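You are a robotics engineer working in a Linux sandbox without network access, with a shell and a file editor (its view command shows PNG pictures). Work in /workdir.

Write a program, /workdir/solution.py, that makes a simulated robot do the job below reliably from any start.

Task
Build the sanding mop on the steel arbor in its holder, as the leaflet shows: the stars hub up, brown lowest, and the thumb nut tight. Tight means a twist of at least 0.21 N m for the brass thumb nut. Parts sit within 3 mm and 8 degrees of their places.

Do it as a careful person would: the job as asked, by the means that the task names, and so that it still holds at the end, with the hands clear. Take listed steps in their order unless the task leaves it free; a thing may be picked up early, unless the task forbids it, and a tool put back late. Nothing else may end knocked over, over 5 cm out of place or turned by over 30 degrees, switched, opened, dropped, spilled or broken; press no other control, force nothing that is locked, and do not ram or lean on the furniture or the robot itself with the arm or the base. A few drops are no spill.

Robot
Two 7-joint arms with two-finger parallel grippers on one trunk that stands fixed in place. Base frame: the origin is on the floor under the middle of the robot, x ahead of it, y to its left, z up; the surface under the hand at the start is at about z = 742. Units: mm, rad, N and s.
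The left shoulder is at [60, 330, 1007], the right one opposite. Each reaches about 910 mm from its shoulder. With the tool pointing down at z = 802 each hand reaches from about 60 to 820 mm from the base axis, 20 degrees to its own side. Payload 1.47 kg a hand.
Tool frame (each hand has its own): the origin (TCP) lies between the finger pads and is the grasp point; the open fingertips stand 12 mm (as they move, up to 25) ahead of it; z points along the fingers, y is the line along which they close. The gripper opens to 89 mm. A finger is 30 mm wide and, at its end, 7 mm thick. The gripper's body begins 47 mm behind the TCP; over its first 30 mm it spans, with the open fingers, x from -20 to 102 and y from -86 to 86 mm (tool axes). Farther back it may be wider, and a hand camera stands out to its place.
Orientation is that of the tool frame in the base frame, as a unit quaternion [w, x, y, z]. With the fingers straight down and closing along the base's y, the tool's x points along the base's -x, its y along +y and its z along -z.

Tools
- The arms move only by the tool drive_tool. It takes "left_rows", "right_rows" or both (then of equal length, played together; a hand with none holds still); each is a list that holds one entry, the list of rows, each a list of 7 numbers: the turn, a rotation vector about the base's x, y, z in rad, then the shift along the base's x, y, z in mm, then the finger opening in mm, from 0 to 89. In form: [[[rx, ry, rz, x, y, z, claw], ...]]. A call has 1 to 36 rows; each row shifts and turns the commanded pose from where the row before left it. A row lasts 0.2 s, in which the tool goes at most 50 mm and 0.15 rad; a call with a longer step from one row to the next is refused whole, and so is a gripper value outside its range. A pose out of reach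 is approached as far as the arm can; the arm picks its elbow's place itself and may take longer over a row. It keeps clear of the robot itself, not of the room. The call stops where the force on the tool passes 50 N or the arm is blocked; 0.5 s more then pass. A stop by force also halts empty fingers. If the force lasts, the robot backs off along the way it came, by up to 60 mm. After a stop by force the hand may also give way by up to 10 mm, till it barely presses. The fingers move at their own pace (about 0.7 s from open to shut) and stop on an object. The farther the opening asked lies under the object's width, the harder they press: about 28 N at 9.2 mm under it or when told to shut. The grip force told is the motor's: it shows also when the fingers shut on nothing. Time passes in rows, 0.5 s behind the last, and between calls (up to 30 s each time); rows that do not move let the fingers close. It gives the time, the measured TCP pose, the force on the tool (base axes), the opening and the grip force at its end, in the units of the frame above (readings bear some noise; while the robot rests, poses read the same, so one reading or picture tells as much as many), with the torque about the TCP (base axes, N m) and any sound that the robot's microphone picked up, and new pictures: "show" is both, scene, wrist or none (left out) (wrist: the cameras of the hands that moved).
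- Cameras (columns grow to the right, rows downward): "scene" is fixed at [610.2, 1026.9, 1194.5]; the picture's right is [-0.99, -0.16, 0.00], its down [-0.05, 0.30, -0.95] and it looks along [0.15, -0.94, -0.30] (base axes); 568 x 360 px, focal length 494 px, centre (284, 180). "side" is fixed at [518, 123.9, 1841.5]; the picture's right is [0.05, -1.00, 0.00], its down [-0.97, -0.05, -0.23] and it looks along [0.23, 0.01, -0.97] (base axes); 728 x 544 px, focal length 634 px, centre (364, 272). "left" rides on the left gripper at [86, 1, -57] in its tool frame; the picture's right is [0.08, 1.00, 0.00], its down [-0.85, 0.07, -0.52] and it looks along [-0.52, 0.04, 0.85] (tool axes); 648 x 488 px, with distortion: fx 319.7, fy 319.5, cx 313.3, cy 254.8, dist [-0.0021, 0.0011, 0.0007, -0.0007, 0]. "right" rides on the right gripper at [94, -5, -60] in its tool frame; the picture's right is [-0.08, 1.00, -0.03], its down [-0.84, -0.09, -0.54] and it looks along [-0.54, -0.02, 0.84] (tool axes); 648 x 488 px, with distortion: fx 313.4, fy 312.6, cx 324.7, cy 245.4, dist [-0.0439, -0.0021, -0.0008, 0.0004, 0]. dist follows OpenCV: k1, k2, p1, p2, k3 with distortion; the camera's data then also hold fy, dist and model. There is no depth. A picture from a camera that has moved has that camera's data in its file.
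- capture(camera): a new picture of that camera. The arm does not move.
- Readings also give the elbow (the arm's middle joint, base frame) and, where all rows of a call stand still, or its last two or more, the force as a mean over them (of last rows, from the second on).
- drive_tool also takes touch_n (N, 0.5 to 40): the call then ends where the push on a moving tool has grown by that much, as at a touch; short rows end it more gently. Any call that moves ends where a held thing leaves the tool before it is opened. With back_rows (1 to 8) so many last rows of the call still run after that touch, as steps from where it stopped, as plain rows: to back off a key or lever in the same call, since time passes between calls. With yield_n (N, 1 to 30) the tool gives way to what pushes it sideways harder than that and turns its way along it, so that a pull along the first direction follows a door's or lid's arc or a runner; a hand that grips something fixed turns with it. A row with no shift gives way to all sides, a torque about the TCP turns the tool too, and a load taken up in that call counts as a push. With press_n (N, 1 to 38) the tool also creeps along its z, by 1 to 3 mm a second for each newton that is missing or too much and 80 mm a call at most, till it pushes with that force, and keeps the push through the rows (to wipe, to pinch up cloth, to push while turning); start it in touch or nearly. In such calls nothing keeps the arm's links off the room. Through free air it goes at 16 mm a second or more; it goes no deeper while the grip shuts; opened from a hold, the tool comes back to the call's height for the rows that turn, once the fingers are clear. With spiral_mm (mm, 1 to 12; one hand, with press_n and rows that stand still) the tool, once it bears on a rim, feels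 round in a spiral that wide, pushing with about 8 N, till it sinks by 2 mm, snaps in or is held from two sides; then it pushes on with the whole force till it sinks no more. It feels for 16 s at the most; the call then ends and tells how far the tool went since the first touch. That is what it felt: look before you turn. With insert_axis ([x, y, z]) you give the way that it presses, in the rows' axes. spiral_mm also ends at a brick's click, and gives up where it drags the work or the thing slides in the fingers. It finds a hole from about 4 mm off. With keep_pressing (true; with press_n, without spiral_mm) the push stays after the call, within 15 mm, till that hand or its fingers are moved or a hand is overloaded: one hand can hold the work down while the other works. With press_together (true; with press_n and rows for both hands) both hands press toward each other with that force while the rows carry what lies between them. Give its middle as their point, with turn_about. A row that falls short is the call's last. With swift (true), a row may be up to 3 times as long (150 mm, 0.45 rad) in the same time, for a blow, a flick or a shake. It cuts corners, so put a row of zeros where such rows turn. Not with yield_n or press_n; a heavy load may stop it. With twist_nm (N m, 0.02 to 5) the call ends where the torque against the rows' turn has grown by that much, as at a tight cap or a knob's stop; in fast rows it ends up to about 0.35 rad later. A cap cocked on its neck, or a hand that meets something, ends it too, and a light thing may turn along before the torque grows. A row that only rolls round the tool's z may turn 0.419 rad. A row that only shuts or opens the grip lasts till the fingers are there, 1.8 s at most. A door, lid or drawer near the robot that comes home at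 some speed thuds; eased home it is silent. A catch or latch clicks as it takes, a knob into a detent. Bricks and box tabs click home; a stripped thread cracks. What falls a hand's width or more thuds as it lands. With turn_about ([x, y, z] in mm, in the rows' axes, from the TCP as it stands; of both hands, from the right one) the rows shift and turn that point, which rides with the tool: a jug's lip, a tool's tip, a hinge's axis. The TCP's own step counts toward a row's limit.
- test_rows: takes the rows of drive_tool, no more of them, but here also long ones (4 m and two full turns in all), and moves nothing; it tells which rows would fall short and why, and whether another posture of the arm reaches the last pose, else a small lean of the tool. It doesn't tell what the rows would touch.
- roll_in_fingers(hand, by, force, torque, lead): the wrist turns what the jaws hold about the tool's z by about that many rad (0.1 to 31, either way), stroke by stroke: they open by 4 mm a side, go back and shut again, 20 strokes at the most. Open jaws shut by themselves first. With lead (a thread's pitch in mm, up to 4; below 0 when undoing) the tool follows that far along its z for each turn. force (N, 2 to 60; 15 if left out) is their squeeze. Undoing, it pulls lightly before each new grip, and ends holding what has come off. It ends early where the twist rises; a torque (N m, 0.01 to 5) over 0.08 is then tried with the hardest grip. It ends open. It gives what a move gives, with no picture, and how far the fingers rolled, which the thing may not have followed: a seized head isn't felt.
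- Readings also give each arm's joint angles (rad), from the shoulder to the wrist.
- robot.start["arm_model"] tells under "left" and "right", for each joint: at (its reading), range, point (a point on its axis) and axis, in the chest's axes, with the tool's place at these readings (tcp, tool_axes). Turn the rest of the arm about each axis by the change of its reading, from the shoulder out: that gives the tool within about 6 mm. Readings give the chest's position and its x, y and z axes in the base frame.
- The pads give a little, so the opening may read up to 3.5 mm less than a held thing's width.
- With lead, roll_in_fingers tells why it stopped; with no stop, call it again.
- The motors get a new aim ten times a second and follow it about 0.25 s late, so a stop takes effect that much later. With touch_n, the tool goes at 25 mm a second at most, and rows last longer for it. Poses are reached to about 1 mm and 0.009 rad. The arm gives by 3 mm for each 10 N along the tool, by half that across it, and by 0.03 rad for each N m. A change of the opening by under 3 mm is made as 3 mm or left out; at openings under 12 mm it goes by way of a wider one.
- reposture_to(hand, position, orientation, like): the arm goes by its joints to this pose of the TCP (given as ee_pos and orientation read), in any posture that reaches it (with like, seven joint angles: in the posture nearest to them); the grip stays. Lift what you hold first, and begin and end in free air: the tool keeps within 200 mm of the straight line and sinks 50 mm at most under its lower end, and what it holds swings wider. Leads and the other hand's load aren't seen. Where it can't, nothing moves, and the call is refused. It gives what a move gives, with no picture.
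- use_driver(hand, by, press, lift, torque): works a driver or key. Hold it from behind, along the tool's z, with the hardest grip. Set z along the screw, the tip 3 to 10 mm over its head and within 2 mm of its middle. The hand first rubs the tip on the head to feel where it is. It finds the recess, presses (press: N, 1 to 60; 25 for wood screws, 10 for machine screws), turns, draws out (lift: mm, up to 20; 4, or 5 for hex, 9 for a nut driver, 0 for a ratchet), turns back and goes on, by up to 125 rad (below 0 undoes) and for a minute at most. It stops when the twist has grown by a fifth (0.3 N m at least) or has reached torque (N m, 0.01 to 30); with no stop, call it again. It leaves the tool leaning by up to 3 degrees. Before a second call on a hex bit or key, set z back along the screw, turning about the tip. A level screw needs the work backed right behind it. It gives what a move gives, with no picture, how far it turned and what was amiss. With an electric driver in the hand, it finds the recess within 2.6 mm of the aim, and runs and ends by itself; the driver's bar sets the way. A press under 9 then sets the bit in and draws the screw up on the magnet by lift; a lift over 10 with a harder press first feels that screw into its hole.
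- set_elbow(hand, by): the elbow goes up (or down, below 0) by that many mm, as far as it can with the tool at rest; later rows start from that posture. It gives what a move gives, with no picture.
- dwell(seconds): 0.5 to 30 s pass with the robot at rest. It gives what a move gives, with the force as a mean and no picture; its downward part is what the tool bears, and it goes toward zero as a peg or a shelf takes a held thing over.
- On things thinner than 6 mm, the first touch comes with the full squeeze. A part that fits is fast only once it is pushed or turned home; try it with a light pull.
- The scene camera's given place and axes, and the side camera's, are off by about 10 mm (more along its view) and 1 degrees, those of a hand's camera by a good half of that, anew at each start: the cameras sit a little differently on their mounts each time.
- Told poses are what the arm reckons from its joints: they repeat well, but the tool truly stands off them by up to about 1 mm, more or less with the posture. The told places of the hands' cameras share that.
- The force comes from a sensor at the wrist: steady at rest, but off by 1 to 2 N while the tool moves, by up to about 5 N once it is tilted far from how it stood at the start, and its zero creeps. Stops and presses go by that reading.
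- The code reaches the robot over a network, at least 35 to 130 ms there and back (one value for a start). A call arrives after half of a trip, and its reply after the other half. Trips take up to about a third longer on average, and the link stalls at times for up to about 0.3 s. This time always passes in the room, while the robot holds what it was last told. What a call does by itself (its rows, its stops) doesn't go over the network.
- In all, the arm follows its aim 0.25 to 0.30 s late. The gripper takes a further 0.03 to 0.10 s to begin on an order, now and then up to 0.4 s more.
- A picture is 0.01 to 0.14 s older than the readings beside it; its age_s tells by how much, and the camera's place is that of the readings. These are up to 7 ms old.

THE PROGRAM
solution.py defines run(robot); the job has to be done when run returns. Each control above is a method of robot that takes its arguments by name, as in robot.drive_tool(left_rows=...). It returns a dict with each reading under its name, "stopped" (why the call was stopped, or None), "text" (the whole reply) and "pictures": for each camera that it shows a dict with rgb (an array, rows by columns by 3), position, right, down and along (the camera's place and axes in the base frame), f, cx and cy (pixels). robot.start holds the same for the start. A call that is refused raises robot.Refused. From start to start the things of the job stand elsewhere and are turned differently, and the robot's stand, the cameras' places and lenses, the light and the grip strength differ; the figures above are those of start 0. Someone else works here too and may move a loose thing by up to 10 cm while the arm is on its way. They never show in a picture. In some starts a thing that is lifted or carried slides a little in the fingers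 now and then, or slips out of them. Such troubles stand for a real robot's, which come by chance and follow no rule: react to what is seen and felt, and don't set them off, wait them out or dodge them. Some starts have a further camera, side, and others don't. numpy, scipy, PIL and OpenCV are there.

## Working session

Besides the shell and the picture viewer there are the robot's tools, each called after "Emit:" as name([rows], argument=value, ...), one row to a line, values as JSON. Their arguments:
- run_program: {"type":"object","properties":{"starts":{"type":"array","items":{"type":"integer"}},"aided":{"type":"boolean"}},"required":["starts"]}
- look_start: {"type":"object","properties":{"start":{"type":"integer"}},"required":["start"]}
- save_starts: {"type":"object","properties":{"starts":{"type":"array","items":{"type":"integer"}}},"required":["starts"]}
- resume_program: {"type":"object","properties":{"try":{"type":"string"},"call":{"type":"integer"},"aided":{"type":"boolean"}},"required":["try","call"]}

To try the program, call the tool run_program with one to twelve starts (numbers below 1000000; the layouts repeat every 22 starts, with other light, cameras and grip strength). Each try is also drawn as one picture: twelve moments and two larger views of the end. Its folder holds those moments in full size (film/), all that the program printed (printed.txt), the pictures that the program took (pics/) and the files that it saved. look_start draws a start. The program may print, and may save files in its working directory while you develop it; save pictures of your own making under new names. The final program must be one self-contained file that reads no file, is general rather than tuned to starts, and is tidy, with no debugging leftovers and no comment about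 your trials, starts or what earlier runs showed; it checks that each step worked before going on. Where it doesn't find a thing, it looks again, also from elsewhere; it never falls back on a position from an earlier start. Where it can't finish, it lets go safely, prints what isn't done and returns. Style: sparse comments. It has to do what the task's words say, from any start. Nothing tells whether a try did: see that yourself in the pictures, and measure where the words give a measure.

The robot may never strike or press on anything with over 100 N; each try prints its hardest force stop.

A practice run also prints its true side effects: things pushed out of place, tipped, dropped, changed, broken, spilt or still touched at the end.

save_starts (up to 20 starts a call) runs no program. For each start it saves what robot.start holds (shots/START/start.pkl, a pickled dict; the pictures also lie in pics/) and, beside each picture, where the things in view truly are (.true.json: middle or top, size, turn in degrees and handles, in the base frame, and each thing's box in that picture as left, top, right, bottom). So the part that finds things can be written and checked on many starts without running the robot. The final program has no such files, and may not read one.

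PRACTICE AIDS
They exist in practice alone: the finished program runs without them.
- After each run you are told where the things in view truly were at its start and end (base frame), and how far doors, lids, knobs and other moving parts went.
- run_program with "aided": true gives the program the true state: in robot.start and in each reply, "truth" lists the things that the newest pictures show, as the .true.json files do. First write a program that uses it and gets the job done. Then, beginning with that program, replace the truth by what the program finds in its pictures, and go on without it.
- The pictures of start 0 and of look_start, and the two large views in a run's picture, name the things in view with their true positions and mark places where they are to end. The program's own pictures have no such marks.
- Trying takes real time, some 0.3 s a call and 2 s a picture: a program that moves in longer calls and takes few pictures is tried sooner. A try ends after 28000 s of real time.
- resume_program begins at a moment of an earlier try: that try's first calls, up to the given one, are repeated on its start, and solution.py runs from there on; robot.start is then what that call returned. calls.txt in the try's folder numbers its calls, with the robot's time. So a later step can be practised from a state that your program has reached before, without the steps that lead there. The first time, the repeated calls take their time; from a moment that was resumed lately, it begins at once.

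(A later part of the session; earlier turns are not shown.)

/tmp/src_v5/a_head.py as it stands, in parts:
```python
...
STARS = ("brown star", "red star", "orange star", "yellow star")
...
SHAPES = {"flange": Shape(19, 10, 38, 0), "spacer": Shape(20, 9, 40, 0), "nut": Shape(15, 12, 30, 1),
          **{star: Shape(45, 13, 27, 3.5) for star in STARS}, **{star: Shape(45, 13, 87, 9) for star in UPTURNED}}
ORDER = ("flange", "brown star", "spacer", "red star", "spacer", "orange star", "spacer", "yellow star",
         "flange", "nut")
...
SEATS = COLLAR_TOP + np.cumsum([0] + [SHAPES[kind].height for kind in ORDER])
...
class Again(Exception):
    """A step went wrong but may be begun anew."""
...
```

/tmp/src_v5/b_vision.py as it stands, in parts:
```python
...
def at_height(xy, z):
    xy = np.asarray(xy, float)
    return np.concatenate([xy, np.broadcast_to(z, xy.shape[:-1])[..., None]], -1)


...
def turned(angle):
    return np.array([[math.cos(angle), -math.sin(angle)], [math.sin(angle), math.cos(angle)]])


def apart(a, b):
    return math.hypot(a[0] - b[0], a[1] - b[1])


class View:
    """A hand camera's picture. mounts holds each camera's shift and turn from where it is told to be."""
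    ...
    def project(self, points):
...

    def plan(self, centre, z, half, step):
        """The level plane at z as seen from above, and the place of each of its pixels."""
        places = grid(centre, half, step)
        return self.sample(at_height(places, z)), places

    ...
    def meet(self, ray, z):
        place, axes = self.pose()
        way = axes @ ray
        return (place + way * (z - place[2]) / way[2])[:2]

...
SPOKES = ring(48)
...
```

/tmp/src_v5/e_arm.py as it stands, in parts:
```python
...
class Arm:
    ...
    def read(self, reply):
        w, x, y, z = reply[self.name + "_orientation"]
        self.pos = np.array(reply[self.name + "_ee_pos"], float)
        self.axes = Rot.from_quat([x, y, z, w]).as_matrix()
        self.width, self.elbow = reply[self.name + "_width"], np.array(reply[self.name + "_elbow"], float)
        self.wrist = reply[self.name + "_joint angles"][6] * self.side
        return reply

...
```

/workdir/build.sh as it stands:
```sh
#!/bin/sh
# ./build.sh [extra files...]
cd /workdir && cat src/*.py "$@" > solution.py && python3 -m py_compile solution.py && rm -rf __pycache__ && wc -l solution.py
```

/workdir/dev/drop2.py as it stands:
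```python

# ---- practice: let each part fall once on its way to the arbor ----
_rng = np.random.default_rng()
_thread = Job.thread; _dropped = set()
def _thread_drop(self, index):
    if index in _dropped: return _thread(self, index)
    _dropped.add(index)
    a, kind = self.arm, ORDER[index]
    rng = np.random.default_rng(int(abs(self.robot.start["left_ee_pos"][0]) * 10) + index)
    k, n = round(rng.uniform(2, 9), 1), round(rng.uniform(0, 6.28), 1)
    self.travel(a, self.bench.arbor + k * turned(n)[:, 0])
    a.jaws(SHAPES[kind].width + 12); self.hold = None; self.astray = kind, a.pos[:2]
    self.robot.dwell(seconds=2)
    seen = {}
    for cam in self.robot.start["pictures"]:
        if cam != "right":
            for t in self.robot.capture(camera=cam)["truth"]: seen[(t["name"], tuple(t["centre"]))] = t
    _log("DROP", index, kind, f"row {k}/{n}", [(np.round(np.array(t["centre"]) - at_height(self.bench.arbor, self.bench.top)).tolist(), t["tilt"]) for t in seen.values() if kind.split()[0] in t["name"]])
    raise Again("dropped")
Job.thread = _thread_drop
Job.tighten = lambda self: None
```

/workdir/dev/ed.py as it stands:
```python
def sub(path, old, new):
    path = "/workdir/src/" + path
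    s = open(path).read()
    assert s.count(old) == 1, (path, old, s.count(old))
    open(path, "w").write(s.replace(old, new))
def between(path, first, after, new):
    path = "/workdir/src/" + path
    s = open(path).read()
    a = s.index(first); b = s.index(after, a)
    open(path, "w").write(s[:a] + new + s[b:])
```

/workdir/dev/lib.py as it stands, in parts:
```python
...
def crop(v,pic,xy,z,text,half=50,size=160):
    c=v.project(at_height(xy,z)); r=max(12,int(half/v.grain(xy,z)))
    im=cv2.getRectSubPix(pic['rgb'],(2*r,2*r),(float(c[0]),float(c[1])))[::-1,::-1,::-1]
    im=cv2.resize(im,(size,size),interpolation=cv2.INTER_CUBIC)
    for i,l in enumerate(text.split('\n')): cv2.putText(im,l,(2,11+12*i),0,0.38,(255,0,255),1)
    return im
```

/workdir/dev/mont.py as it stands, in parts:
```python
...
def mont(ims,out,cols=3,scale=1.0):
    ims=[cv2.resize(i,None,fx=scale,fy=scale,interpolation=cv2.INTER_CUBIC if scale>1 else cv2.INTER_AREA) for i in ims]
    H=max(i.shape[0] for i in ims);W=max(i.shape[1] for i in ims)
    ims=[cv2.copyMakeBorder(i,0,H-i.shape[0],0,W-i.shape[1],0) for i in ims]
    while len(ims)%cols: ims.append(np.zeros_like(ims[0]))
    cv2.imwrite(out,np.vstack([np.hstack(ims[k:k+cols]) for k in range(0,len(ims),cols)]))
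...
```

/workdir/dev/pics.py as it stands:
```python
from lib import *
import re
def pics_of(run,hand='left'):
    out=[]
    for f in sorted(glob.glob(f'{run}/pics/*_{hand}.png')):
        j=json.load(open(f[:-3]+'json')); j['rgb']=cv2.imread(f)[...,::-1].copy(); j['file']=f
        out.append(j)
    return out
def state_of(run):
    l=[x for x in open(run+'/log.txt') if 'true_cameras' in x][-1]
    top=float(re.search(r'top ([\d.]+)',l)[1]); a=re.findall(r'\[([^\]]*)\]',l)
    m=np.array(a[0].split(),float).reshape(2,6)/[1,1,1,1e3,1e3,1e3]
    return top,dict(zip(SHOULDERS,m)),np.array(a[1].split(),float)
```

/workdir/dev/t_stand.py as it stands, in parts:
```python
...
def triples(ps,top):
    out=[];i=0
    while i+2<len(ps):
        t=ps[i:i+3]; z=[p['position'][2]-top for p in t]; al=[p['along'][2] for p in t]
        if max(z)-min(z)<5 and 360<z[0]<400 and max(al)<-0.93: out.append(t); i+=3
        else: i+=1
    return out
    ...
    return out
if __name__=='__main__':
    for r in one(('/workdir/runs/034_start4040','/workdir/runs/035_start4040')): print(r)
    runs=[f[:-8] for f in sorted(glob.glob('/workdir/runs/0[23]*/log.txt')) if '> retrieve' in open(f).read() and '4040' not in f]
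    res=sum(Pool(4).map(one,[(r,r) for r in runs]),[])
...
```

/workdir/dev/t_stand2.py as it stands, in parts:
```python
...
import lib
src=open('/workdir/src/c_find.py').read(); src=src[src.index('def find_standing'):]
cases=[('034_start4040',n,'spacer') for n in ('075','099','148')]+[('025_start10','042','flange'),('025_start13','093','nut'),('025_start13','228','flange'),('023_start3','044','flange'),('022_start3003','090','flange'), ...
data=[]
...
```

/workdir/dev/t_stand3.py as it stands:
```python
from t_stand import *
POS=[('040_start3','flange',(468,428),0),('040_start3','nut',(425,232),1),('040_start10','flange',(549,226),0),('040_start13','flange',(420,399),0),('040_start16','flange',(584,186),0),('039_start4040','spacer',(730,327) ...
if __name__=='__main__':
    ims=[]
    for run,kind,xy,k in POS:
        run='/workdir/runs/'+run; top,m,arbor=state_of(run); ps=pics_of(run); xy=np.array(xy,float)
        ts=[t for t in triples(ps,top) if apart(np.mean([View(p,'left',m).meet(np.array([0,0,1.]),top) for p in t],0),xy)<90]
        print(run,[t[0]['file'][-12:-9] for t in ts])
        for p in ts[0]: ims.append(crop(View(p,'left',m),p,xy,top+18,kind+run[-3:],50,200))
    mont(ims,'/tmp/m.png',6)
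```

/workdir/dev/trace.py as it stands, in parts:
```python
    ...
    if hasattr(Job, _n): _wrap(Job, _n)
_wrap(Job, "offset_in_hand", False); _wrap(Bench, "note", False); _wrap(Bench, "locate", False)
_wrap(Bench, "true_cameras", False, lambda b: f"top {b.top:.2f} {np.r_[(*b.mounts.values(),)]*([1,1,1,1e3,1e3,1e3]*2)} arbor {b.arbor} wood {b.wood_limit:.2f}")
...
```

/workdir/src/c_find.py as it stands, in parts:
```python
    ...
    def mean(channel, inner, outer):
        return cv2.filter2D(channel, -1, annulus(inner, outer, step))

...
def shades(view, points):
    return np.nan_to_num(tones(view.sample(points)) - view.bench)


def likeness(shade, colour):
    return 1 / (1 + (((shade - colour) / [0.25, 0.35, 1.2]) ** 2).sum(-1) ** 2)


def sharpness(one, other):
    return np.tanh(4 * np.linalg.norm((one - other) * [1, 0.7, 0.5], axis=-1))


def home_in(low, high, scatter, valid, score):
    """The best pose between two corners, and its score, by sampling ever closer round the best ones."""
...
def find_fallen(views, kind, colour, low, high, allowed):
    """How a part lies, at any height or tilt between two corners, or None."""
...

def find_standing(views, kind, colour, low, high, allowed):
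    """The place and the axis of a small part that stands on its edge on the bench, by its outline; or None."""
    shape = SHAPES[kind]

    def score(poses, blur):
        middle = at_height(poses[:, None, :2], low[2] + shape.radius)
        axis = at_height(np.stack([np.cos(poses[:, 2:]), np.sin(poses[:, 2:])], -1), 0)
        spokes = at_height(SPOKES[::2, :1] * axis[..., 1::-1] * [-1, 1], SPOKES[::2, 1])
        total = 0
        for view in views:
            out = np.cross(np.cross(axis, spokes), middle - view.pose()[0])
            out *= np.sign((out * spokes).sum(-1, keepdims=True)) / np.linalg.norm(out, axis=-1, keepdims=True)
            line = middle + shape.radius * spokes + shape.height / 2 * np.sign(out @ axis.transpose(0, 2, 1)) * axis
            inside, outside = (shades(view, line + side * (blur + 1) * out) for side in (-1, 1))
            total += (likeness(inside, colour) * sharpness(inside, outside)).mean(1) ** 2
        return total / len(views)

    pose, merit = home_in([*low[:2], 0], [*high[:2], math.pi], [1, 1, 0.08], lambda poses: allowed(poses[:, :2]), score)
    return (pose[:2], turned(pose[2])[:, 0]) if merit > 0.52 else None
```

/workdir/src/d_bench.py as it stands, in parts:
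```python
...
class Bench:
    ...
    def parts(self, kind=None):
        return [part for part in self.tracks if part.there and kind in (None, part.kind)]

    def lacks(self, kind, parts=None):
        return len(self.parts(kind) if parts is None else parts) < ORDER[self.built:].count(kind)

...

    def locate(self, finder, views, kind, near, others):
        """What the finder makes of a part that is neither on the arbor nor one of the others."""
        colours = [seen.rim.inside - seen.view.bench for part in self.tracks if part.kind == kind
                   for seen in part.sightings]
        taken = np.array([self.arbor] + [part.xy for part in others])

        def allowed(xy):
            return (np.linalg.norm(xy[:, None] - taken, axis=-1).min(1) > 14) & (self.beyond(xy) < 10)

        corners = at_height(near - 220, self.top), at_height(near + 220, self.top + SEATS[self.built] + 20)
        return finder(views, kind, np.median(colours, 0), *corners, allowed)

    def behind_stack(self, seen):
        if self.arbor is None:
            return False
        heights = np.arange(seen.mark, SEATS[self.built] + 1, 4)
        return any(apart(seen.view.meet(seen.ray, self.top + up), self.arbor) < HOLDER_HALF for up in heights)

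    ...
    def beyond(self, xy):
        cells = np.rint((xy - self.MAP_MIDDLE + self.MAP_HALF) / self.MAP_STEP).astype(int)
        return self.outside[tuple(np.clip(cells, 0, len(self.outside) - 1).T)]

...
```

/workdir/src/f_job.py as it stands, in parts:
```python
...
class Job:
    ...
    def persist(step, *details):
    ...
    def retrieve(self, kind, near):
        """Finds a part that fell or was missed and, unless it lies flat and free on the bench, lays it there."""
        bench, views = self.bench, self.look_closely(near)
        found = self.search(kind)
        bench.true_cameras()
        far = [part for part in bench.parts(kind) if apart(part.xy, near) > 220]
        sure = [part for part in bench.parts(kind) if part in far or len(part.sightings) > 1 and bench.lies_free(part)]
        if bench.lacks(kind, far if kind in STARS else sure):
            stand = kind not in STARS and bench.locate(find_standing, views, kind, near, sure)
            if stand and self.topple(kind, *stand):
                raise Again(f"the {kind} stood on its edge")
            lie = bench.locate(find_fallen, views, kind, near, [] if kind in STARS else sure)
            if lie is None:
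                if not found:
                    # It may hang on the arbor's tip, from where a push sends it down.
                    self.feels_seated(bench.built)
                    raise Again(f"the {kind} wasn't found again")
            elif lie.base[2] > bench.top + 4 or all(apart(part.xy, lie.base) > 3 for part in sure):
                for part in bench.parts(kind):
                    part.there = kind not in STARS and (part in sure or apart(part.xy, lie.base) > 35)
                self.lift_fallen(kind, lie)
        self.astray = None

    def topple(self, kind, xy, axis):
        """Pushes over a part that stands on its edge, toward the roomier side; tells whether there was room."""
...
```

View /tmp/m.png

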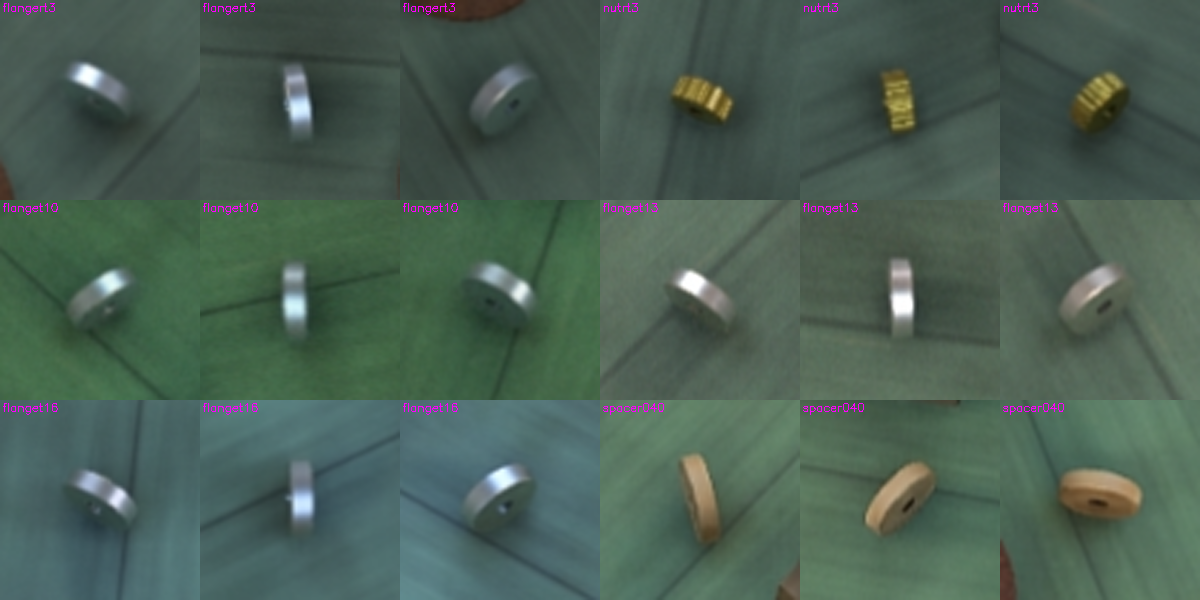

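```bash
cd /workdir/dev && python - <<'E'
s=open('/workdir/src/c_find.py').read()
a=s.index('def find_standing(')
new='''def find_standing(views, kind, low, high, allowed):
    """The place and the axis of a small part on its edge, or None. Metal faces mirror the bench, the rim doesn't."""
    shape, round_it = SHAPES[kind], SPOKES[::2]

    def score(poses, blur):
        axis = at_height(np.stack([np.cos(poses[:, 2:]), np.sin(poses[:, 2:])], -1), 0)
        spokes = at_height(round_it[:, :1] * axis[..., 1::-1] * [-1, 1], round_it[:, 1])
        rim, total = at_height(poses[:, None, :2], low[2] + shape.radius) + shape.radius * spokes, 0
        top = np.hstack([rim[:, round_it[:, 1] > 0.7] + side * shape.height * axis for side in (-0.25, 0.25)])
        for view in views:
            out = np.cross(np.cross(axis, spokes), rim - view.pose()[0])
            out *= np.sign((out * spokes).sum(-1, keepdims=True)) / np.linalg.norm(out, axis=-1, keepdims=True)
            outline = rim + shape.height / 2 * np.sign((out * axis).sum(-1, keepdims=True)) * axis
            around = shades(view, outline + (blur + 2) * out)
            bare = likeness(2 * around, [0, 0, -0.3]).mean(1)
            total += sharpness(shades(view, top), around.mean(1, keepdims=True)).mean(1) * bare ** 2
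        return total / len(views)

    pose, merit = home_in([*low[:2], 0], [*high[:2], math.pi], [1, 1, 0.08], lambda poses: allowed(poses[:, :2]), score)
    return (pose[:2], turned(pose[2])[:, 0]) if merit > 0.52 else None
'''
open('/workdir/src/c_find.py','w').write(s[:a]+new)
E
cat > t_stand4.py <<'E'
from t_stand3 import *
import lib,pickle,os
src=open('/workdir/src/c_find.py').read(); src=src[src.index('def find_standing'):]
src=src[:src.rindex('    return (pose')]+'    return pose, merit\n'
def case(run,pick,kind,xy=None):
    run='/workdir/runs/'+run; top,m,arbor=state_of(run); ps=pics_of(run)
    mid=lambda t:np.mean([View(p,'left',m).meet(np.array([0,0,1.]),top) for p in t],0)
    t=[t for t in triples(ps,top) if (apart(mid(t),xy)<90 if xy else pick+'_left' in t[0]['file'])][0]
    near=mid(t); return [View(p,'left',m) for p in t],kind,at_height(near-220,top),at_height(near+220,top),arbor,xy
data=[case(r,None,k,xy) for r,k,xy,_ in POS]+[case(*c) for c in [('025_start10','042','flange'),('025_start13','093','nut'),('025_start13','228','flange'),('023_start3','044','flange'),('022_start3003','090','flange'),('023_start13','091','nut'),('020_start2011','036','spacer')]]
V={'base':[], 'pow4':[('bare ** 2','bare ** 4')],
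   'even':[('bare = likeness(2 * around, [0, 0, -0.3]).mean(1)','bare = likeness(around.mean(1), 0) * likeness(3 * (around - around.mean(1, keepdims=True)), 0).mean(1)')]}
for name,reps in V.items():
    s=src
    for a,b in reps: assert a in s; s=s.replace(a,b)
    exec(s,lib.__dict__); out=[]
    for d in data:
        pose,merit=lib.find_standing(*d[:4],lambda xy:np.linalg.norm(xy-d[4],axis=-1)>14)
        out.append(f'{merit:.2f}'+(f'({apart(pose,d[5]):.0f})' if d[5] else f'[{pose[0]:.0f},{pose[1]:.0f}]'))
    print(name,*out,flush=True)
E
OMP_NUM_THREADS=1 python t_stand4.py
```

```text
base 0.84(2) 0.95(2) 0.84(2) 0.85(1) 0.75(1) 0.81(1) 0.56[456,-45] 0.46[660,203] 0.56[658,207] 0.55[483,214] 0.56[694,146] 0.47[659,203] 0.54[762,398]
pow4 0.79(2) 0.93(2) 0.74(2) 0.80(1) 0.63(1) 0.70(1) 0.45[458,-51] 0.36[610,374] 0.40[658,207] 0.38[478,215] 0.42[694,146] 0.33[659,202] 0.42[762,398]
even 0.80(2) 0.93(2) 0.77(4) 0.81(1) 0.70(1) 0.76(1) 0.38[458,-51] 0.37[497,302] 0.37[719,289] 0.40[560,43] 0.39[703,152] 0.38[498,300] 0.41[762,396]
```

```bash
cd /workdir/dev && python - <<'E'
from ed import *
sub('c_find.py','''            bare = likeness(2 * around, [0, 0, -0.3]).mean(1)
            total += sharpness(shades(view, top), around.mean(1, keepdims=True)).mean(1) * bare ** 2
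''','''            ground = around.mean(1, keepdims=True)
            bare = (likeness(ground, 0) * likeness(3 * around, 3 * ground)).mean(1)
            total += sharpness(shades(view, top), ground).mean(1) * bare ** 2
''')
sub('c_find.py','merit > 0.52','merit > 0.56')
between('d_bench.py','    def locate(self','    def behind_stack','''    def search_space(self, near, others):
        """Two corners round a place, and a test for spots on the bench that the arbor and the others leave free."""
        taken = np.array([self.arbor] + [part.xy for part in others])

        def allowed(xy):
            return (np.linalg.norm(xy[:, None] - taken, axis=-1).min(1) > 14) & (self.beyond(xy) < 10)

        return at_height(near - 220, self.top), at_height(near + 220, self.top + SEATS[self.built] + 20), allowed

    def fallen(self, views, kind, near, others):
        """How a part lies that is neither on the arbor nor one of the others, or None."""
        colours = [seen.rim.inside - seen.view.bench for part in self.tracks if part.kind == kind
                   for seen in part.sightings]
        known = [part for other in ("flange", "spacer", "nut") for part in self.parts(other)
                 if kind not in (other, *STARS) and not self.lacks(other) and self.lacks(other, self.parts(other)[1:])]
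        for part in others + known:
            for seen in part.sightings:
                if seen.view in views:
                    seen.view.blot_out(at_height(part.xy + (SHAPES[part.kind].radius + 2) * SPOKES, self.top + 7))
        return find_fallen(views, kind, np.median(colours, 0), *self.search_space(near, others))

''')
sub('d_bench.py','''and not self.lacks(other) and self.lacks(other, self.parts(other)[1:])]''','''and len(self.parts(other)) == ORDER[self.built:].count(other)]''')
sub('b_vision.py','''    def plan(self, centre''','''    def blot_out(self, outline):
        pixels = self.project(outline)
        if (pixels > 0).all():
            cv2.fillPoly(self.image, [np.rint(pixels).astype(np.int32)], (math.nan,) * 3)

    def plan(self, centre''')
sub('f_job.py','bench.locate(find_standing, views, kind, near, sure)','find_standing(views, kind, *bench.search_space(near, sure))')
sub('f_job.py','bench.locate(find_fallen, views,','bench.fallen(views,')
E
sed -i 's/_wrap(Bench, "locate", False)/_wrap(Bench, "fallen", False)/' trace.py
cat > t_stand5.py <<'E'
from t_stand import *
import lib
src=open('/workdir/src/c_find.py').read(); src=src[src.index('def find_standing'):]
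exec(src[:src.rindex('    return (pose')]+'    return pose, merit\n',lib.__dict__)
def one(run):
    cv2.setNumThreads(1)
    top,m,arbor=state_of(run); out=[]
    for t in triples(pics_of(run),top)[:10]:
        vs=[View(p,'left',m) for p in t]; near=np.mean([v.meet(np.array([0,0,1.]),top) for v in vs],0)
        for kind in ('spacer','nut'):
            pose,merit=lib.find_standing(vs,kind,at_height(near-220,top),at_height(near+220,top),lambda xy:np.linalg.norm(xy-arbor,axis=-1)>14)
            out.append((round(float(merit),2),kind,t[0]['file'][14:-9],np.round(pose[:2]).tolist(),round(apart(pose,arbor))))
    return out
if __name__=='__main__':
    runs=[f[:-8] for f in sorted(glob.glob('/workdir/runs/0[23]*/log.txt')) if '> retrieve' in open(f).read() and '4040' not in f]
    res=sum(Pool(2).map(one,runs,1),[]); print(len(res))
    for r in sorted(res,reverse=True)[:6]: print(r)
E
OMP_NUM_THREADS=1 timeout 570 python t_stand5.py
```

```text
182
(0.67, 'spacer', '023_start16/pics/044', [465.0, 210.0], 162)
(0.53, 'nut', '023_start16/pics/044', [463.0, 206.0], 167)
(0.49, 'nut', '025_start13/pics/139', [660.0, 201.0], 132)
(0.47, 'spacer', '025_start3/pics/044', [562.0, 46.0], 234)
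(0.47, 'spacer', '023_start3/pics/426', [561.0, 47.0], 233)
(0.47, 'spacer', '023_start3/pics/330', [561.0, 47.0], 233)
```

```bash
cd /workdir && grep -n -B22 -A8 "slipped out" runs/040_start3/log.txt | grep -v -E "capture|note|true_cam" | cut -c1-260 | tail -24
```

```text
(no output)
```

```bash
cd /workdir && grep -n -B26 -m1 "> retrieve spacer" runs/040_start3/log.txt | grep -v -E "capture|note|true_cam" | cut -c1-250 | tail -20; cd dev; python - <<'E'
from t_stand import *
ims=[]
for run,n,xy in (('023_start16','044',(465,210)),('025_start13','139',(660,201))):
    run='/workdir/runs/'+run; top,m,arbor=state_of(run)
    t=[t for t in triples(pics_of(run),top) if n+'_left' in t[0]['file']][0]
    ims+=[crop(View(p,'left',m),p,np.array(xy,float),top+18,run[-7:],60,180) for p in t]
mont(ims,'/tmp/m.png',6)
E
```

```text
656- = locate . [.,.,.] nut [427.72 204.59] [] -> None 
657-  HOME [426.13 233.22 756.5   -0.83   0.47] 0.2264709075859562
658- = locate . [.,.,.] nut [427.72 204.59] [] -> None 
659-> pick <spacer [503.1  414.91] n80> G(left r-0.24 l-0.44 s0 room17.1) (wall 518)
660- #308 l 641.0 d [-33.  204.4 -96.5] c 54  -> [504.0, 414.5, 946.2] F [0.2, -0.9, -0.1] w 54.0 0.1 j7 -0.1 ex 197 el 27 
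663- #310 l 643.4 d [   0.2    0.1 -133.1] c 54  -> [504.9, 414.6, 813.3] F [0.0, -0.2, 0.0] w 54.0 0.1 j7 -0.0 ex 234 el 37 
667- > seize G(left r-0.24 l-0.44 s0 room17.1) Lie([502.6 414.4 742.9] [0. 0. 1.]) 2 (wall 526)
668-  #312 l 646.3 d [ -0.7  -0.4 -40.3] c 54 {'touch_n': 5} -> [503.0, 415.4, 772.7] F [0.3, -0.2, -0.5] w 54.0 0.1 j7 0.0 ex 248 el 41 
669-  #313 l 647.3 d [0. 0. 0.] c 30  -> [503.0, 415.4, 772.9] F [0.1, -0.3, 0.1] w 40.0 25.0 j7 -0.0 ex 248 el 40 
670-    T wooden spacer [503.0, 416.0, 748.0] tilt 0 [743.0, 752.0]
671-#314 l 649.3 d [  0.    0.  173.1] c 30  -> [503.0, 415.2, 945.4] F [-0.2, -0.4, -0.7] w 40.0 25.1 j7 -0.1 ex 195 el 25 
672-  T wooden spacer [503.0, 415.0, 920.0] tilt 0 [916.0, 925.0]
673-#315 l 652.6 d [-45.5 -15.5  40.2] c 30  -> [458.0, 400.3, 985.9] F [0.2, -0.1, -0.3] w 40.0 24.6 j7 1.2 ex 66 el -12 
674-  T wooden spacer [458.0, 400.0, 960.0] tilt 1 [956.0, 965.0]
675-#316 l 656.2 d [-0.1 -0.3  0. ] c 30  -> [457.3, 400.2, 984.9] F [0.7, -0.3, -0.2] w 40.0 24.9 j7 2.5 ex 164 el -5 
676-  T wooden spacer [452.0, 426.0, 985.0] tilt 90 [958.0, 1012.0]
677-#317 l 659.3 d [   0.2   -0.2 -197.6] c 30  -> [457.3, 399.8, 787.1] F [0.5, -0.2, 0.0] w 27.6 0.1 j7 2.9 ex 284 el 11 stopped in row 10 (left hand): the held thing left the tool; the commanded pose is now the measured one
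678-  T wooden spacer [398.0, 525.0, 766.0] tilt 86 [738.0, 794.0]
679-  T metal flange [454.0, 425.0, 762.0] tilt 90 [737.0, 787.0]
680:> retrieve spacer [457.3 399.8] (wall 538)
```

View /tmp/m.png

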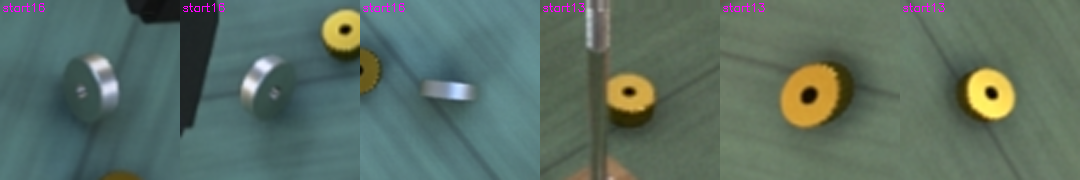

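```bash
cd /workdir && ./build.sh dev/edge1.py dev/trace.py
```

```text
1403 solution.py
```

Emit:
run_program(starts=[3,10,16], aided=true)

```text
start 3: the program ran to its end; ended at 401 s after 190 calls; force stops 0; side effects: none; picture: runs/041_start3/film.png
truly, at the start (base frame, mm): metal flange middle [564.0, 27.0, 748.0], turned 162.0 degrees; brown sanding star middle [500.0, 525.0, 750.0], turned -25.0 degrees; wooden spacer middle [419.0, 319.0, 748.0], turned -101.0 degrees; red sanding star middle [661.0, 623.0, 750.0], turned 138.0 degrees; wooden spacer middle [616.0, 469.0, 748.0], turned 77.0 degrees; orange sanding star middle [447.0, 87.0, 750.0], turned -82.0 degrees; wooden spacer middle [649.0, 387.0, 748.0], turned -75.0 degrees; yellow sanding star middle [627.0, 138.0, 750.0], turned 28.0 degrees; metal flange middle [425.0, 431.0, 748.0], turned 137.0 degrees; brass thumb nut middle [472.0, 213.0, 749.0], turned -29.0 degrees; steel arbor middle [578.0, 280.0, 824.0], turned -91.0 degrees
truly, at the end (base frame, mm): metal flange middle [564.0, 27.0, 748.0], turned 162.0 degrees; brown sanding star middle [500.0, 525.0, 750.0], turned -25.0 degrees; wooden spacer middle [419.0, 319.0, 748.0], turned -101.0 degrees; red sanding star middle [661.0, 623.0, 750.0], turned 138.0 degrees; wooden spacer middle [616.0, 469.0, 748.0], turned 77.0 degrees; orange sanding star middle [447.0, 87.0, 750.0], turned -82.0 degrees; wooden spacer middle [553.0, 428.0, 748.0], turned -125.0 degrees; yellow sanding star middle [627.0, 138.0, 750.0], turned 28.0 degrees; metal flange middle [476.0, 405.0, 748.0], turned -151.0 degrees; brass thumb nut middle [422.0, 213.0, 749.0], turned -122.0 degrees; steel arbor middle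 [578.0, 280.0, 824.0], turned -91.0 degrees
flange set: [([564.0, 27.0, 748.0], 0), ([469.0, 427.0, 762.0], 90)]
Trying again: the flange stood on its edge.
nut set: [([424.0, 232.0, 758.0], 90)]
Trying again: the nut stood on its edge.
spacer set: [([419.0, 319.0, 748.0], 0), ([616.0, 469.0, 748.0], 0), ([558.0, 407.0, 763.0], 90)]
Trying again: the spacer stood on its edge.
The mop is built and its nut is tight.

start 10: the program ran to its end; ended at 316 s after 154 calls; force stops 0; side effects: none; picture: runs/041_start10/film.png
truly, at the start (base frame, mm): metal flange middle [600.0, 154.0, 749.0], turned 100.0 degrees; brown sanding star middle [648.0, 388.0, 750.0], turned 20.0 degrees; wooden spacer middle [424.0, 95.0, 748.0], turned 146.0 degrees; red sanding star middle [405.0, 320.0, 750.0], turned -178.0 degrees; wooden spacer middle [711.0, -75.0, 748.0], turned -47.0 degrees; orange sanding star middle [559.0, -130.0, 750.0], turned 15.0 degrees; wooden spacer middle [371.0, 19.0, 748.0], turned 131.0 degrees; yellow sanding star middle [689.0, 23.0, 750.0], turned 96.0 degrees; metal flange middle [676.0, 128.0, 749.0], turned -167.0 degrees; brass thumb nut middle [453.0, -56.0, 750.0], turned 25.0 degrees; steel arbor middle [568.0, 84.0, 825.0], turned -88.0 degrees
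truly, at the end (base frame, mm): 
flange set: [([555.0, 226.0, 763.0], 90), ([676.0, 128.0, 749.0], 0)]
Trying again: the flange stood on its edge.
nut set: []
spacer set: []
Trying again: the spacer stood on its edge.
The mop is built and its nut is tight.

start 16: the program ran to its end; ended at 250 s after 124 calls; force stops 0; side effects: none; picture: runs/041_start16/film.png
truly, at the start (base frame, mm): metal flange middle [573.0, 462.0, 743.0], turned -67.0 degrees; brown sanding star middle [507.0, 59.0, 745.0], turned -147.0 degrees; wooden spacer middle [679.0, 335.0, 743.0], turned -173.0 degrees; red sanding star middle [716.0, 199.0, 745.0], turned 44.0 degrees; wooden spacer middle [701.0, 432.0, 743.0], turned -133.0 degrees; orange sanding star middle [645.0, 598.0, 745.0], turned 76.0 degrees; wooden spacer middle [424.0, 380.0, 743.0], turned -61.0 degrees; yellow sanding star middle [472.0, 507.0, 745.0], turned -95.0 degrees; metal flange middle [488.0, 243.0, 743.0], turned -160.0 degrees; brass thumb nut middle [421.0, 254.0, 744.0], turned -141.0 degrees; steel arbor middle [578.0, 327.0, 819.0], turned -83.0 degrees
truly, at the end (base frame, mm): 
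Trying again: the flange wasn't where it had been seen.
Trying again: the flange wasn't where it had been seen.
flange set: [([573.0, 462.0, 743.0], 0), ([611.0, 178.0, 758.0], 90)]
Trying again: the flange stood on its edge.
nut set: []
spacer set: []
The mop is built and its nut is tight.
```

```bash
cd /workdir && ./build.sh; for d in runs/041*; do echo $d; grep -E "HOME|> retrieve|= topple|lift_fallen" $d/log.txt | cut -c1-70; done
```

```text
1306 solution.py
runs/041_start10
> retrieve flange [568.87 248.73] (wall 48)
 HOME [556.37 224.37   1.35] 0.8210363380698982
 = topple -> True 
> retrieve flange [568.87 248.73] (wall 94)
> retrieve nut [448.87 -36.27] (wall 123)
> retrieve spacer [403.87 113.73] (wall 160)
 HOME [417.22 130.78   1.06] 0.7676318017975655
 = topple -> True 
> retrieve spacer [403.87 113.73] (wall 211)
runs/041_start16
> retrieve flange [578.06 162.06] (wall 54)
 HOME [610.17 178.72   1.43] 0.7260492846061449
 = topple -> True 
> retrieve flange [578.06 162.06] (wall 99)
> retrieve nut [428.06 252.06] (wall 132)
> retrieve spacer [503.06 177.06] (wall 169)
runs/041_start3
> retrieve flange [457.59 399.47] (wall 47)
 HOME [468.13 426.72   1.8 ] 0.7970743135335896
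 = topple -> True 
> retrieve flange [457.59 399.47] (wall 93)
> retrieve nut [427.59 204.47] (wall 128)
 HOME [424.46 231.14   1.31] 0.9329629570356314
 = topple -> True 
> retrieve nut [427.59 204.47] (wall 179)
> retrieve spacer [547.59 429.47] (wall 217)
 HOME [557.11 406.04   1.77] 0.8451550815433179
 = topple -> True 
> retrieve spacer [547.59 429.47] (wall 262)
```

```bash
cd /workdir && ./build.sh dev/drop2.py dev/trace.py
```

```text
1393 solution.py
```

Emit:
run_program(starts=[10,13,16], aided=true)

```text
start 10: the program ran to its end; ended at 1093 s after 618 calls; force stops 0; side effects: mop disc1 on the floor; picture: runs/042_start10/film.png
truly, at the start (base frame, mm): metal flange middle [600.0, 154.0, 749.0], turned 100.0 degrees; brown sanding star middle [648.0, 388.0, 750.0], turned 20.0 degrees; wooden spacer middle [424.0, 95.0, 748.0], turned 146.0 degrees; red sanding star middle [405.0, 320.0, 750.0], turned -178.0 degrees; wooden spacer middle [711.0, -75.0, 748.0], turned -47.0 degrees; orange sanding star middle [559.0, -130.0, 750.0], turned 15.0 degrees; wooden spacer middle [371.0, 19.0, 748.0], turned 131.0 degrees; yellow sanding star middle [689.0, 23.0, 750.0], turned 96.0 degrees; metal flange middle [676.0, 128.0, 749.0], turned -167.0 degrees; brass thumb nut middle [453.0, -56.0, 750.0], turned 25.0 degrees; steel arbor middle [568.0, 84.0, 825.0], turned -88.0 degrees
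truly, at the end (base frame, mm): metal flange middle [563.0, 288.0, 749.0], turned -153.0 degrees; brown sanding star middle [568.0, 85.0, 803.0], turned 99.0 degrees; red sanding star middle [568.0, 85.0, 825.0], turned 171.0 degrees; orange sanding star middle [568.0, 84.0, 847.0], turned 5.0 degrees; yellow sanding star middle [705.0, 10.0, 750.0], turned 91.0 degrees; brass thumb nut middle [453.0, -56.0, 750.0], turned 25.0 degrees
Trying again: dropped.
Trying again: dropped.
Trying again: dropped.
Trying again: dropped.
Trying again: dropped.
Trying again: dropped.
Trying again: something came to lie beside the spacer.
Trying again: dropped.
Trying again: the spacer wasn't found again.
Trying again: the spacer wasn't found again.
Trying again: the spacer wasn't found again.
Trying again: the spacer wasn't found again.
Trying again: the spacer wasn't found again.
Not finished: the spacer wasn't found again. Not fitted: spacer, yellow star, flange, nut.

start 13: the program ran to its end; ended at 617 s after 308 calls; force stops 0; side effects: none; picture: runs/042_start13/film.png
truly, at the start (base frame, mm): metal flange middle [516.0, 365.0, 751.0], turned -146.0 degrees; brown sanding star middle [688.0, 524.0, 753.0], turned -35.0 degrees; wooden spacer middle [386.0, 275.0, 751.0], turned 8.0 degrees; red sanding star middle [556.0, 516.0, 753.0], turned 105.0 degrees; wooden spacer middle [665.0, 340.0, 751.0], turned -89.0 degrees; orange sanding star middle [594.0, 102.0, 753.0], turned 52.0 degrees; wooden spacer middle [723.0, 395.0, 751.0], turned 15.0 degrees; yellow sanding star middle [441.0, 104.0, 753.0], turned 51.0 degrees; metal flange middle [462.0, 218.0, 751.0], turned -17.0 degrees; brass thumb nut middle [664.0, 198.0,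 752.0], turned 126.0 degrees; steel arbor middle [572.0, 299.0, 827.0], turned -90.0 degrees
truly, at the end (base frame, mm): metal flange middle [689.0, 182.0, 765.0], turned 53.0 degrees; brown sanding star middle [688.0, 524.0, 753.0], turned -35.0 degrees; wooden spacer middle [386.0, 275.0, 751.0], turned 8.0 degrees; red sanding star middle [556.0, 516.0, 753.0], turned 105.0 degrees; wooden spacer middle [665.0, 340.0, 751.0], turned -89.0 degrees; orange sanding star middle [594.0, 102.0, 753.0], turned 52.0 degrees; wooden spacer middle [723.0, 395.0, 751.0], turned 15.0 degrees; yellow sanding star middle [441.0, 104.0, 753.0], turned 51.0 degrees; metal flange middle [462.0, 218.0, 751.0], turned -17.0 degrees; brass thumb nut middle [664.0, 198.0, 752.0], turned 126.0 degrees; steel arbor middle [572.0, 299.0, 827.0], turned -90.0 degrees
Trying again: dropped.
Trying again: the flange wasn't found again.
Trying again: the flange wasn't found again.
Trying again: the flange wasn't found again.
Trying again: the flange wasn't found again.
Trying again: the flange wasn't found again.
Trying again: the flange wasn't found again.
Not finished: the flange wasn't found again. Not fitted: flange, brown star, spacer, red star, spacer, orange star, spacer, yellow star, flange, nut.

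start 16: the program ran to its end; ended at 1217 s after 704 calls; force stops 0; side effects: mop nut on the floor; picture: runs/042_start16/film.png
truly, at the start (base frame, mm): metal flange middle [573.0, 462.0, 743.0], turned -67.0 degrees; brown sanding star middle [507.0, 59.0, 745.0], turned -147.0 degrees; wooden spacer middle [679.0, 335.0, 743.0], turned -173.0 degrees; red sanding star middle [716.0, 199.0, 745.0], turned 44.0 degrees; wooden spacer middle [701.0, 432.0, 743.0], turned -133.0 degrees; orange sanding star middle [645.0, 598.0, 745.0], turned 76.0 degrees; wooden spacer middle [424.0, 380.0, 743.0], turned -61.0 degrees; yellow sanding star middle [472.0, 507.0, 745.0], turned -95.0 degrees; metal flange middle [488.0, 243.0, 743.0], turned -160.0 degrees; brass thumb nut middle [421.0, 254.0, 744.0], turned -141.0 degrees; steel arbor middle [578.0, 327.0, 819.0], turned -83.0 degrees
truly, at the end (base frame, mm): brown sanding star middle [579.0, 326.0, 798.0], turned 120.0 degrees; red sanding star middle [579.0, 326.0, 820.0], turned 95.0 degrees; orange sanding star middle [579.0, 326.0, 841.0], turned 43.0 degrees; yellow sanding star middle [578.0, 326.0, 863.0], turned 108.0 degrees; metal flange middle [579.0, 326.0, 875.0], turned -126.0 degrees; brass thumb nut middle [997.0, -138.0, 14.0], turned -61.0 degrees; steel arbor middle [578.0, 326.0, 819.0], turned -83.0 degrees
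Trying again: dropped.
Trying again: dropped.
Trying again: dropped.
Trying again: dropped.
Trying again: dropped.
Trying again: dropped.
Trying again: dropped.
Trying again: dropped.
Trying again: dropped.
Trying again: the fingers didn't get a true hold of the nut.
Trying again: the nut wasn't found again.
Trying again: the nut wasn't found again.
Trying again: the nut wasn't found again.
Trying again: the nut wasn't found again.
Trying again: the nut wasn't found again.
Not finished: the nut wasn't found again. Not fitted: nut.
```

```bash
cd /workdir && ./build.sh; for d in runs/042*; do echo $d; grep -E "DROP|= topple|lift_fallen|Traceback" $d/log.txt | grep -v star | cut -c1-150; done
```

```text
1306 solution.py
runs/042_start10
  DROP 0 flange row 5.5/2.2 [([-6.0, 204.0, 3.0], 0), ([107.0, 44.0, 3.0], 0)]
  DROP 2 spacer row 4.7/3.9 [([-146.0, -141.0, 10.0], 20), ([142.0, -159.0, 3.0], 0), ([-198.0, -65.0, 3.0], 0)]
   > lift_fallen spacer Lie([424.9 -58.7 755.2] [-0.3  -0.05  0.95]) (wall 166)
  DROP 4 spacer row 4.3/1.7 []
  DROP 6 spacer row 6.2/2.2 []
runs/042_start13
  DROP 0 flange row 2.6/0.1 [([117.0, -117.0, 20.0], 90), ([-110.0, -81.0, 6.0], 0)]
runs/042_start16
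  DROP 0 flange row 4.3/3.9 [([-5.0, 135.0, 5.0], 0), ([-190.0, -199.0, 5.0], 0)]
  DROP 2 spacer row 3.3/1.6 [([36.0, 141.0, 5.0], 0), ([123.0, 105.0, 5.0], 0), ([-154.0, 53.0, 5.0], 0)]
  DROP 4 spacer row 7.9/2.3 [([1.0, -1.0, 71.0], 0), ([-71.0, 69.0, 5.0], 0), ([-154.0, 53.0, 5.0], 0)]
  DROP 6 spacer row 4.4/5.1 [([0.0, -1.0, 71.0], 0), ([1.0, -1.0, 93.0], 0), ([111.0, -223.0, 5.0], 0)]
  DROP 8 flange row 4.2/3.2 []
  DROP 9 nut row 3.9/1.7 [([-146.0, 541.0, 15.0], 90), ([-149.0, 546.0, 15.0], 90), ([-152.0, 551.0, 15.0], 90)]
   > lift_fallen nut Lie([812.1 180.2 789.6] [-0.62  0.01  0.79]) (wall 666)
```

```bash
cd /workdir/dev && cat > t_stand6.py <<'E'
from t_stand import *
import lib
src=open('/workdir/src/c_find.py').read(); src=src[src.index('def find_standing'):]
exec(src[:src.rindex('    return (pose')]+'    return pose, merit\n',lib.__dict__)
run='/workdir/runs/042_start13'; top,m,arbor=state_of(run); xy=np.array([689.,182]); ims=[]
for t in triples(pics_of(run),top)[:2]:
    ims+=[crop(View(p,'left',m),p,xy,top+18,run[-7:],60,180) for p in t]
    for blot in (0,1):
        vs=[View(p,'left',m) for p in t]
        if blot:
            for v in vs: v.blot_out(at_height(np.array([664.,198])+17*SPOKES,top+7))
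        print(blot,*lib.find_standing(vs,'flange',at_height(arbor-220,top),at_height(arbor+220,top),lambda xy:np.linalg.norm(xy-arbor,axis=-1)>14),
          *lib.find_standing(vs,'flange',at_height(xy-8,top),at_height(xy+8,top),lambda p:np.linalg.norm(p-xy,axis=-1)<9))
mont(ims,'/tmp/m.png',6)
E
python t_stand6.py
```

```text
0 [690.44 182.98   2.55] 0.46586715888000835 [690.39 183.02   2.55] 0.46524426922361367
1 [687.52 182.13   2.53] 0.6841644748480319 [687.46 182.09   2.52] 0.6837280173675455
0 [689.28 181.32   2.64] 0.43500263570333614 [690.82 180.94   2.5 ] 0.43467458684265853
1 [687.57 182.07  -0.65] 0.6723579729372552 [687.58 182.04   2.48] 0.6722124167000301
```

View /tmp/m.png

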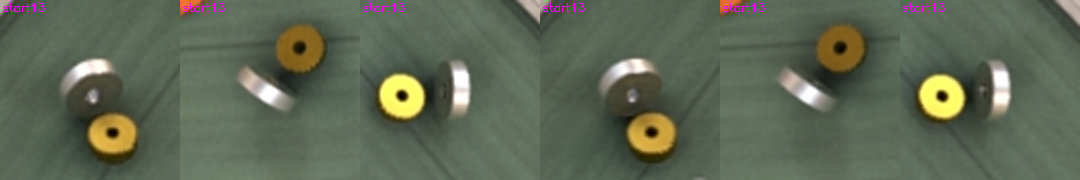

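```bash
cd /workdir/dev && python - <<'E'
from ed import *
between('d_bench.py','    def fallen(self','    def behind_stack','''    def blot_out(self, views, kind, sure):
        """Hides the small parts that are accounted for, so that none is taken for the missing one."""
        counted = [other for other in ("flange", "spacer", "nut")
                   if other != kind and len(self.parts(other)) == ORDER[self.built:].count(other)]
        for part in sum(map(self.parts, counted), sure):
            for seen in part.sightings:
                if seen.view in views:
                    seen.view.blot_out(at_height(part.xy + (SHAPES[part.kind].radius + 2) * SPOKES, self.top + 7))

    def fallen(self, views, kind, near, others):
        """How a part lies that is neither on the arbor nor one of the others, or None."""
        colours = [seen.rim.inside - seen.view.bench for part in self.tracks if part.kind == kind
                   for seen in part.sightings]
        return find_fallen(views, kind, np.median(colours, 0), *self.search_space(near, others))

''')
between('f_job.py','            stand = kind not in STARS','            lie = bench.fallen','''            if kind not in STARS:
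                bench.blot_out(views, kind, sure)
                stand = find_standing(views, kind, *bench.search_space(near, sure))
                if stand and self.topple(kind, *stand):
                    raise Again(f"the {kind} stood on its edge")
''')
E
cat > first3.py <<'E'


def _b(self):
    self.persist(self.find_arbor); self.persist(self.make_room)
    for index in range(3): self.persist(self.fit, index)
Job.build = _b
E
cd .. && ./build.sh dev/drop2.py dev/first3.py dev/trace.py
```

```text
1404 solution.py
```

Emit:
run_program(starts=[13], aided=true)

```text
start 13: the program ran to its end; ended at 613 s after 305 calls; force stops 0; side effects: none; picture: runs/043_start13/film.png
truly, at the start (base frame, mm): metal flange middle [516.0, 365.0, 751.0], turned -146.0 degrees; brown sanding star middle [688.0, 524.0, 753.0], turned -35.0 degrees; wooden spacer middle [386.0, 275.0, 751.0], turned 8.0 degrees; red sanding star middle [556.0, 516.0, 753.0], turned 105.0 degrees; wooden spacer middle [665.0, 340.0, 751.0], turned -89.0 degrees; orange sanding star middle [594.0, 102.0, 753.0], turned 52.0 degrees; wooden spacer middle [723.0, 395.0, 751.0], turned 15.0 degrees; yellow sanding star middle [441.0, 104.0, 753.0], turned 51.0 degrees; metal flange middle [462.0, 218.0, 751.0], turned -17.0 degrees; brass thumb nut middle [664.0, 198.0, 752.0], turned 126.0 degrees; steel arbor middle [572.0, 299.0, 827.0], turned -90.0 degrees
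truly, at the end (base frame, mm): metal flange middle [636.0, 345.0, 765.0], turned -105.0 degrees; brown sanding star middle [688.0, 524.0, 753.0], turned -35.0 degrees; wooden spacer middle [386.0, 275.0, 751.0], turned 8.0 degrees; red sanding star middle [556.0, 516.0, 753.0], turned 105.0 degrees; wooden spacer middle [665.0, 340.0, 751.0], turned -89.0 degrees; orange sanding star middle [594.0, 102.0, 753.0], turned 52.0 degrees; wooden spacer middle [723.0, 395.0, 751.0], turned 15.0 degrees; yellow sanding star middle [441.0, 104.0, 753.0], turned 51.0 degrees; metal flange middle [462.0, 218.0, 751.0], turned -17.0 degrees; brass thumb nut middle [664.0, 198.0, 752.0], turned 126.0 degrees; steel arbor middle [572.0, 299.0, 827.0], turned -90.0 degrees
Trying again: dropped.
Trying again: the flange wasn't found again.
Trying again: the flange wasn't found again.
Trying again: the flange wasn't found again.
Trying again: the flange wasn't found again.
Trying again: the flange wasn't found again.
Trying again: the flange wasn't found again.
Not finished: the flange wasn't found again. Not fitted: flange, brown star, spacer, red star, spacer, orange star, spacer, yellow star, flange, nut.
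```

```bash
cd /workdir && ./build.sh; for d in runs/043*; do echo $d; grep -E "DROP|= topple|lift_fallen|Traceback" $d/log.txt | cut -c1-150; done; awk 'length>120' solution.py; python -m pyflakes solution.py 2>&1 | head -3; grep -n -B3 "^class Part" solution.py; md5sum solution.py
```

```text
1311 solution.py
runs/043_start13
  DROP 0 flange row 2.6/0.1 [([67.0, 54.0, 20.0], 90), ([-109.0, -81.0, 6.0], 0), ([67.0, 53.0, 20.0], 90), ([67.0, 52.0, 20.0], 90)]
python3.13: No module named pyflakes
411-    return (pose[:2], turned(pose[2])[:, 0]) if merit > 0.56 else None
412-
413-
414:class Part:
622a056f0df839d8743394d0e5a714af  solution.py
```

```bash
cd /workdir/dev && sed -i 's/042_start13/043_start13/; s/\[689.,182\]/[636.,345]/; s/np.array(\[664.,198\])+17/np.array([665.,340])+22/' t_stand6.py && python t_stand6.py; grep -A12 -m1 "> retrieve" ../runs/043_start13/log.txt | grep note | cut -c1-200
```

```text
0 [470.94 223.62   3.31] 0.34227550855781746 [633.71 341.47  -0.18] 0.20264171538084938
1 [635.22 342.68  -0.11] 0.39858774148756376 [635.24 342.73   3.03] 0.39845528776455225
0 [471.   220.02   3.66] 0.34484777859595334 [634.76 340.72   2.94] 0.18687327840698154
1 [635.74 342.13  -0.11] 0.3894956810301813 [635.92 342.15   3.02] 0.38996885258809816
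   = note . -> {re[555, 516] or[593, 101] br[688, 524] ye[440, 103] nu[664, 197] sp[664, 339] fl[462, 218] sp[723, 395] sp[385, 274]} 
   = note . -> {re[555, 517] or[593, 101] br[688, 524] ye[440, 103] fl[461, 218] sp[723, 395] sp[665, 340] nu[664, 198] sp[385, 274]} 
   = note . -> {re[556, 517] or[594, 101] br[688, 525] ye[440, 103] nu[664, 198] fl[462, 218] sp[385, 274] sp[665, 340] sp[724, 395]} 
```

View /tmp/m.png

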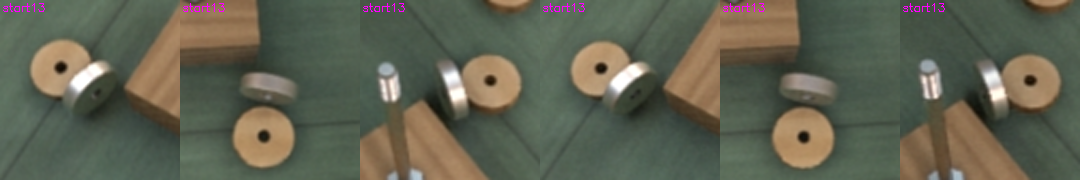

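```bash
cd /workdir && cp -r src /tmp/src_v6 && python - <<'E'
import ast,re,collections
s=open('solution.py').read(); t=ast.parse(s)
names={n.name for n in ast.walk(t) if isinstance(n,(ast.FunctionDef,ast.ClassDef))}|{n.id for n in ast.walk(t) if isinstance(n,ast.Name)}
c=collections.Counter(re.findall(r'\w+',s)); import builtins
print([n for n in names if c[n]<2 and not hasattr(builtins,n)])
E
grep -c -i -E "truth|_log|open\(" solution.py; md5sum solution.py
```

```text
['run']
0
622a056f0df839d8743394d0e5a714af  solution.py
```

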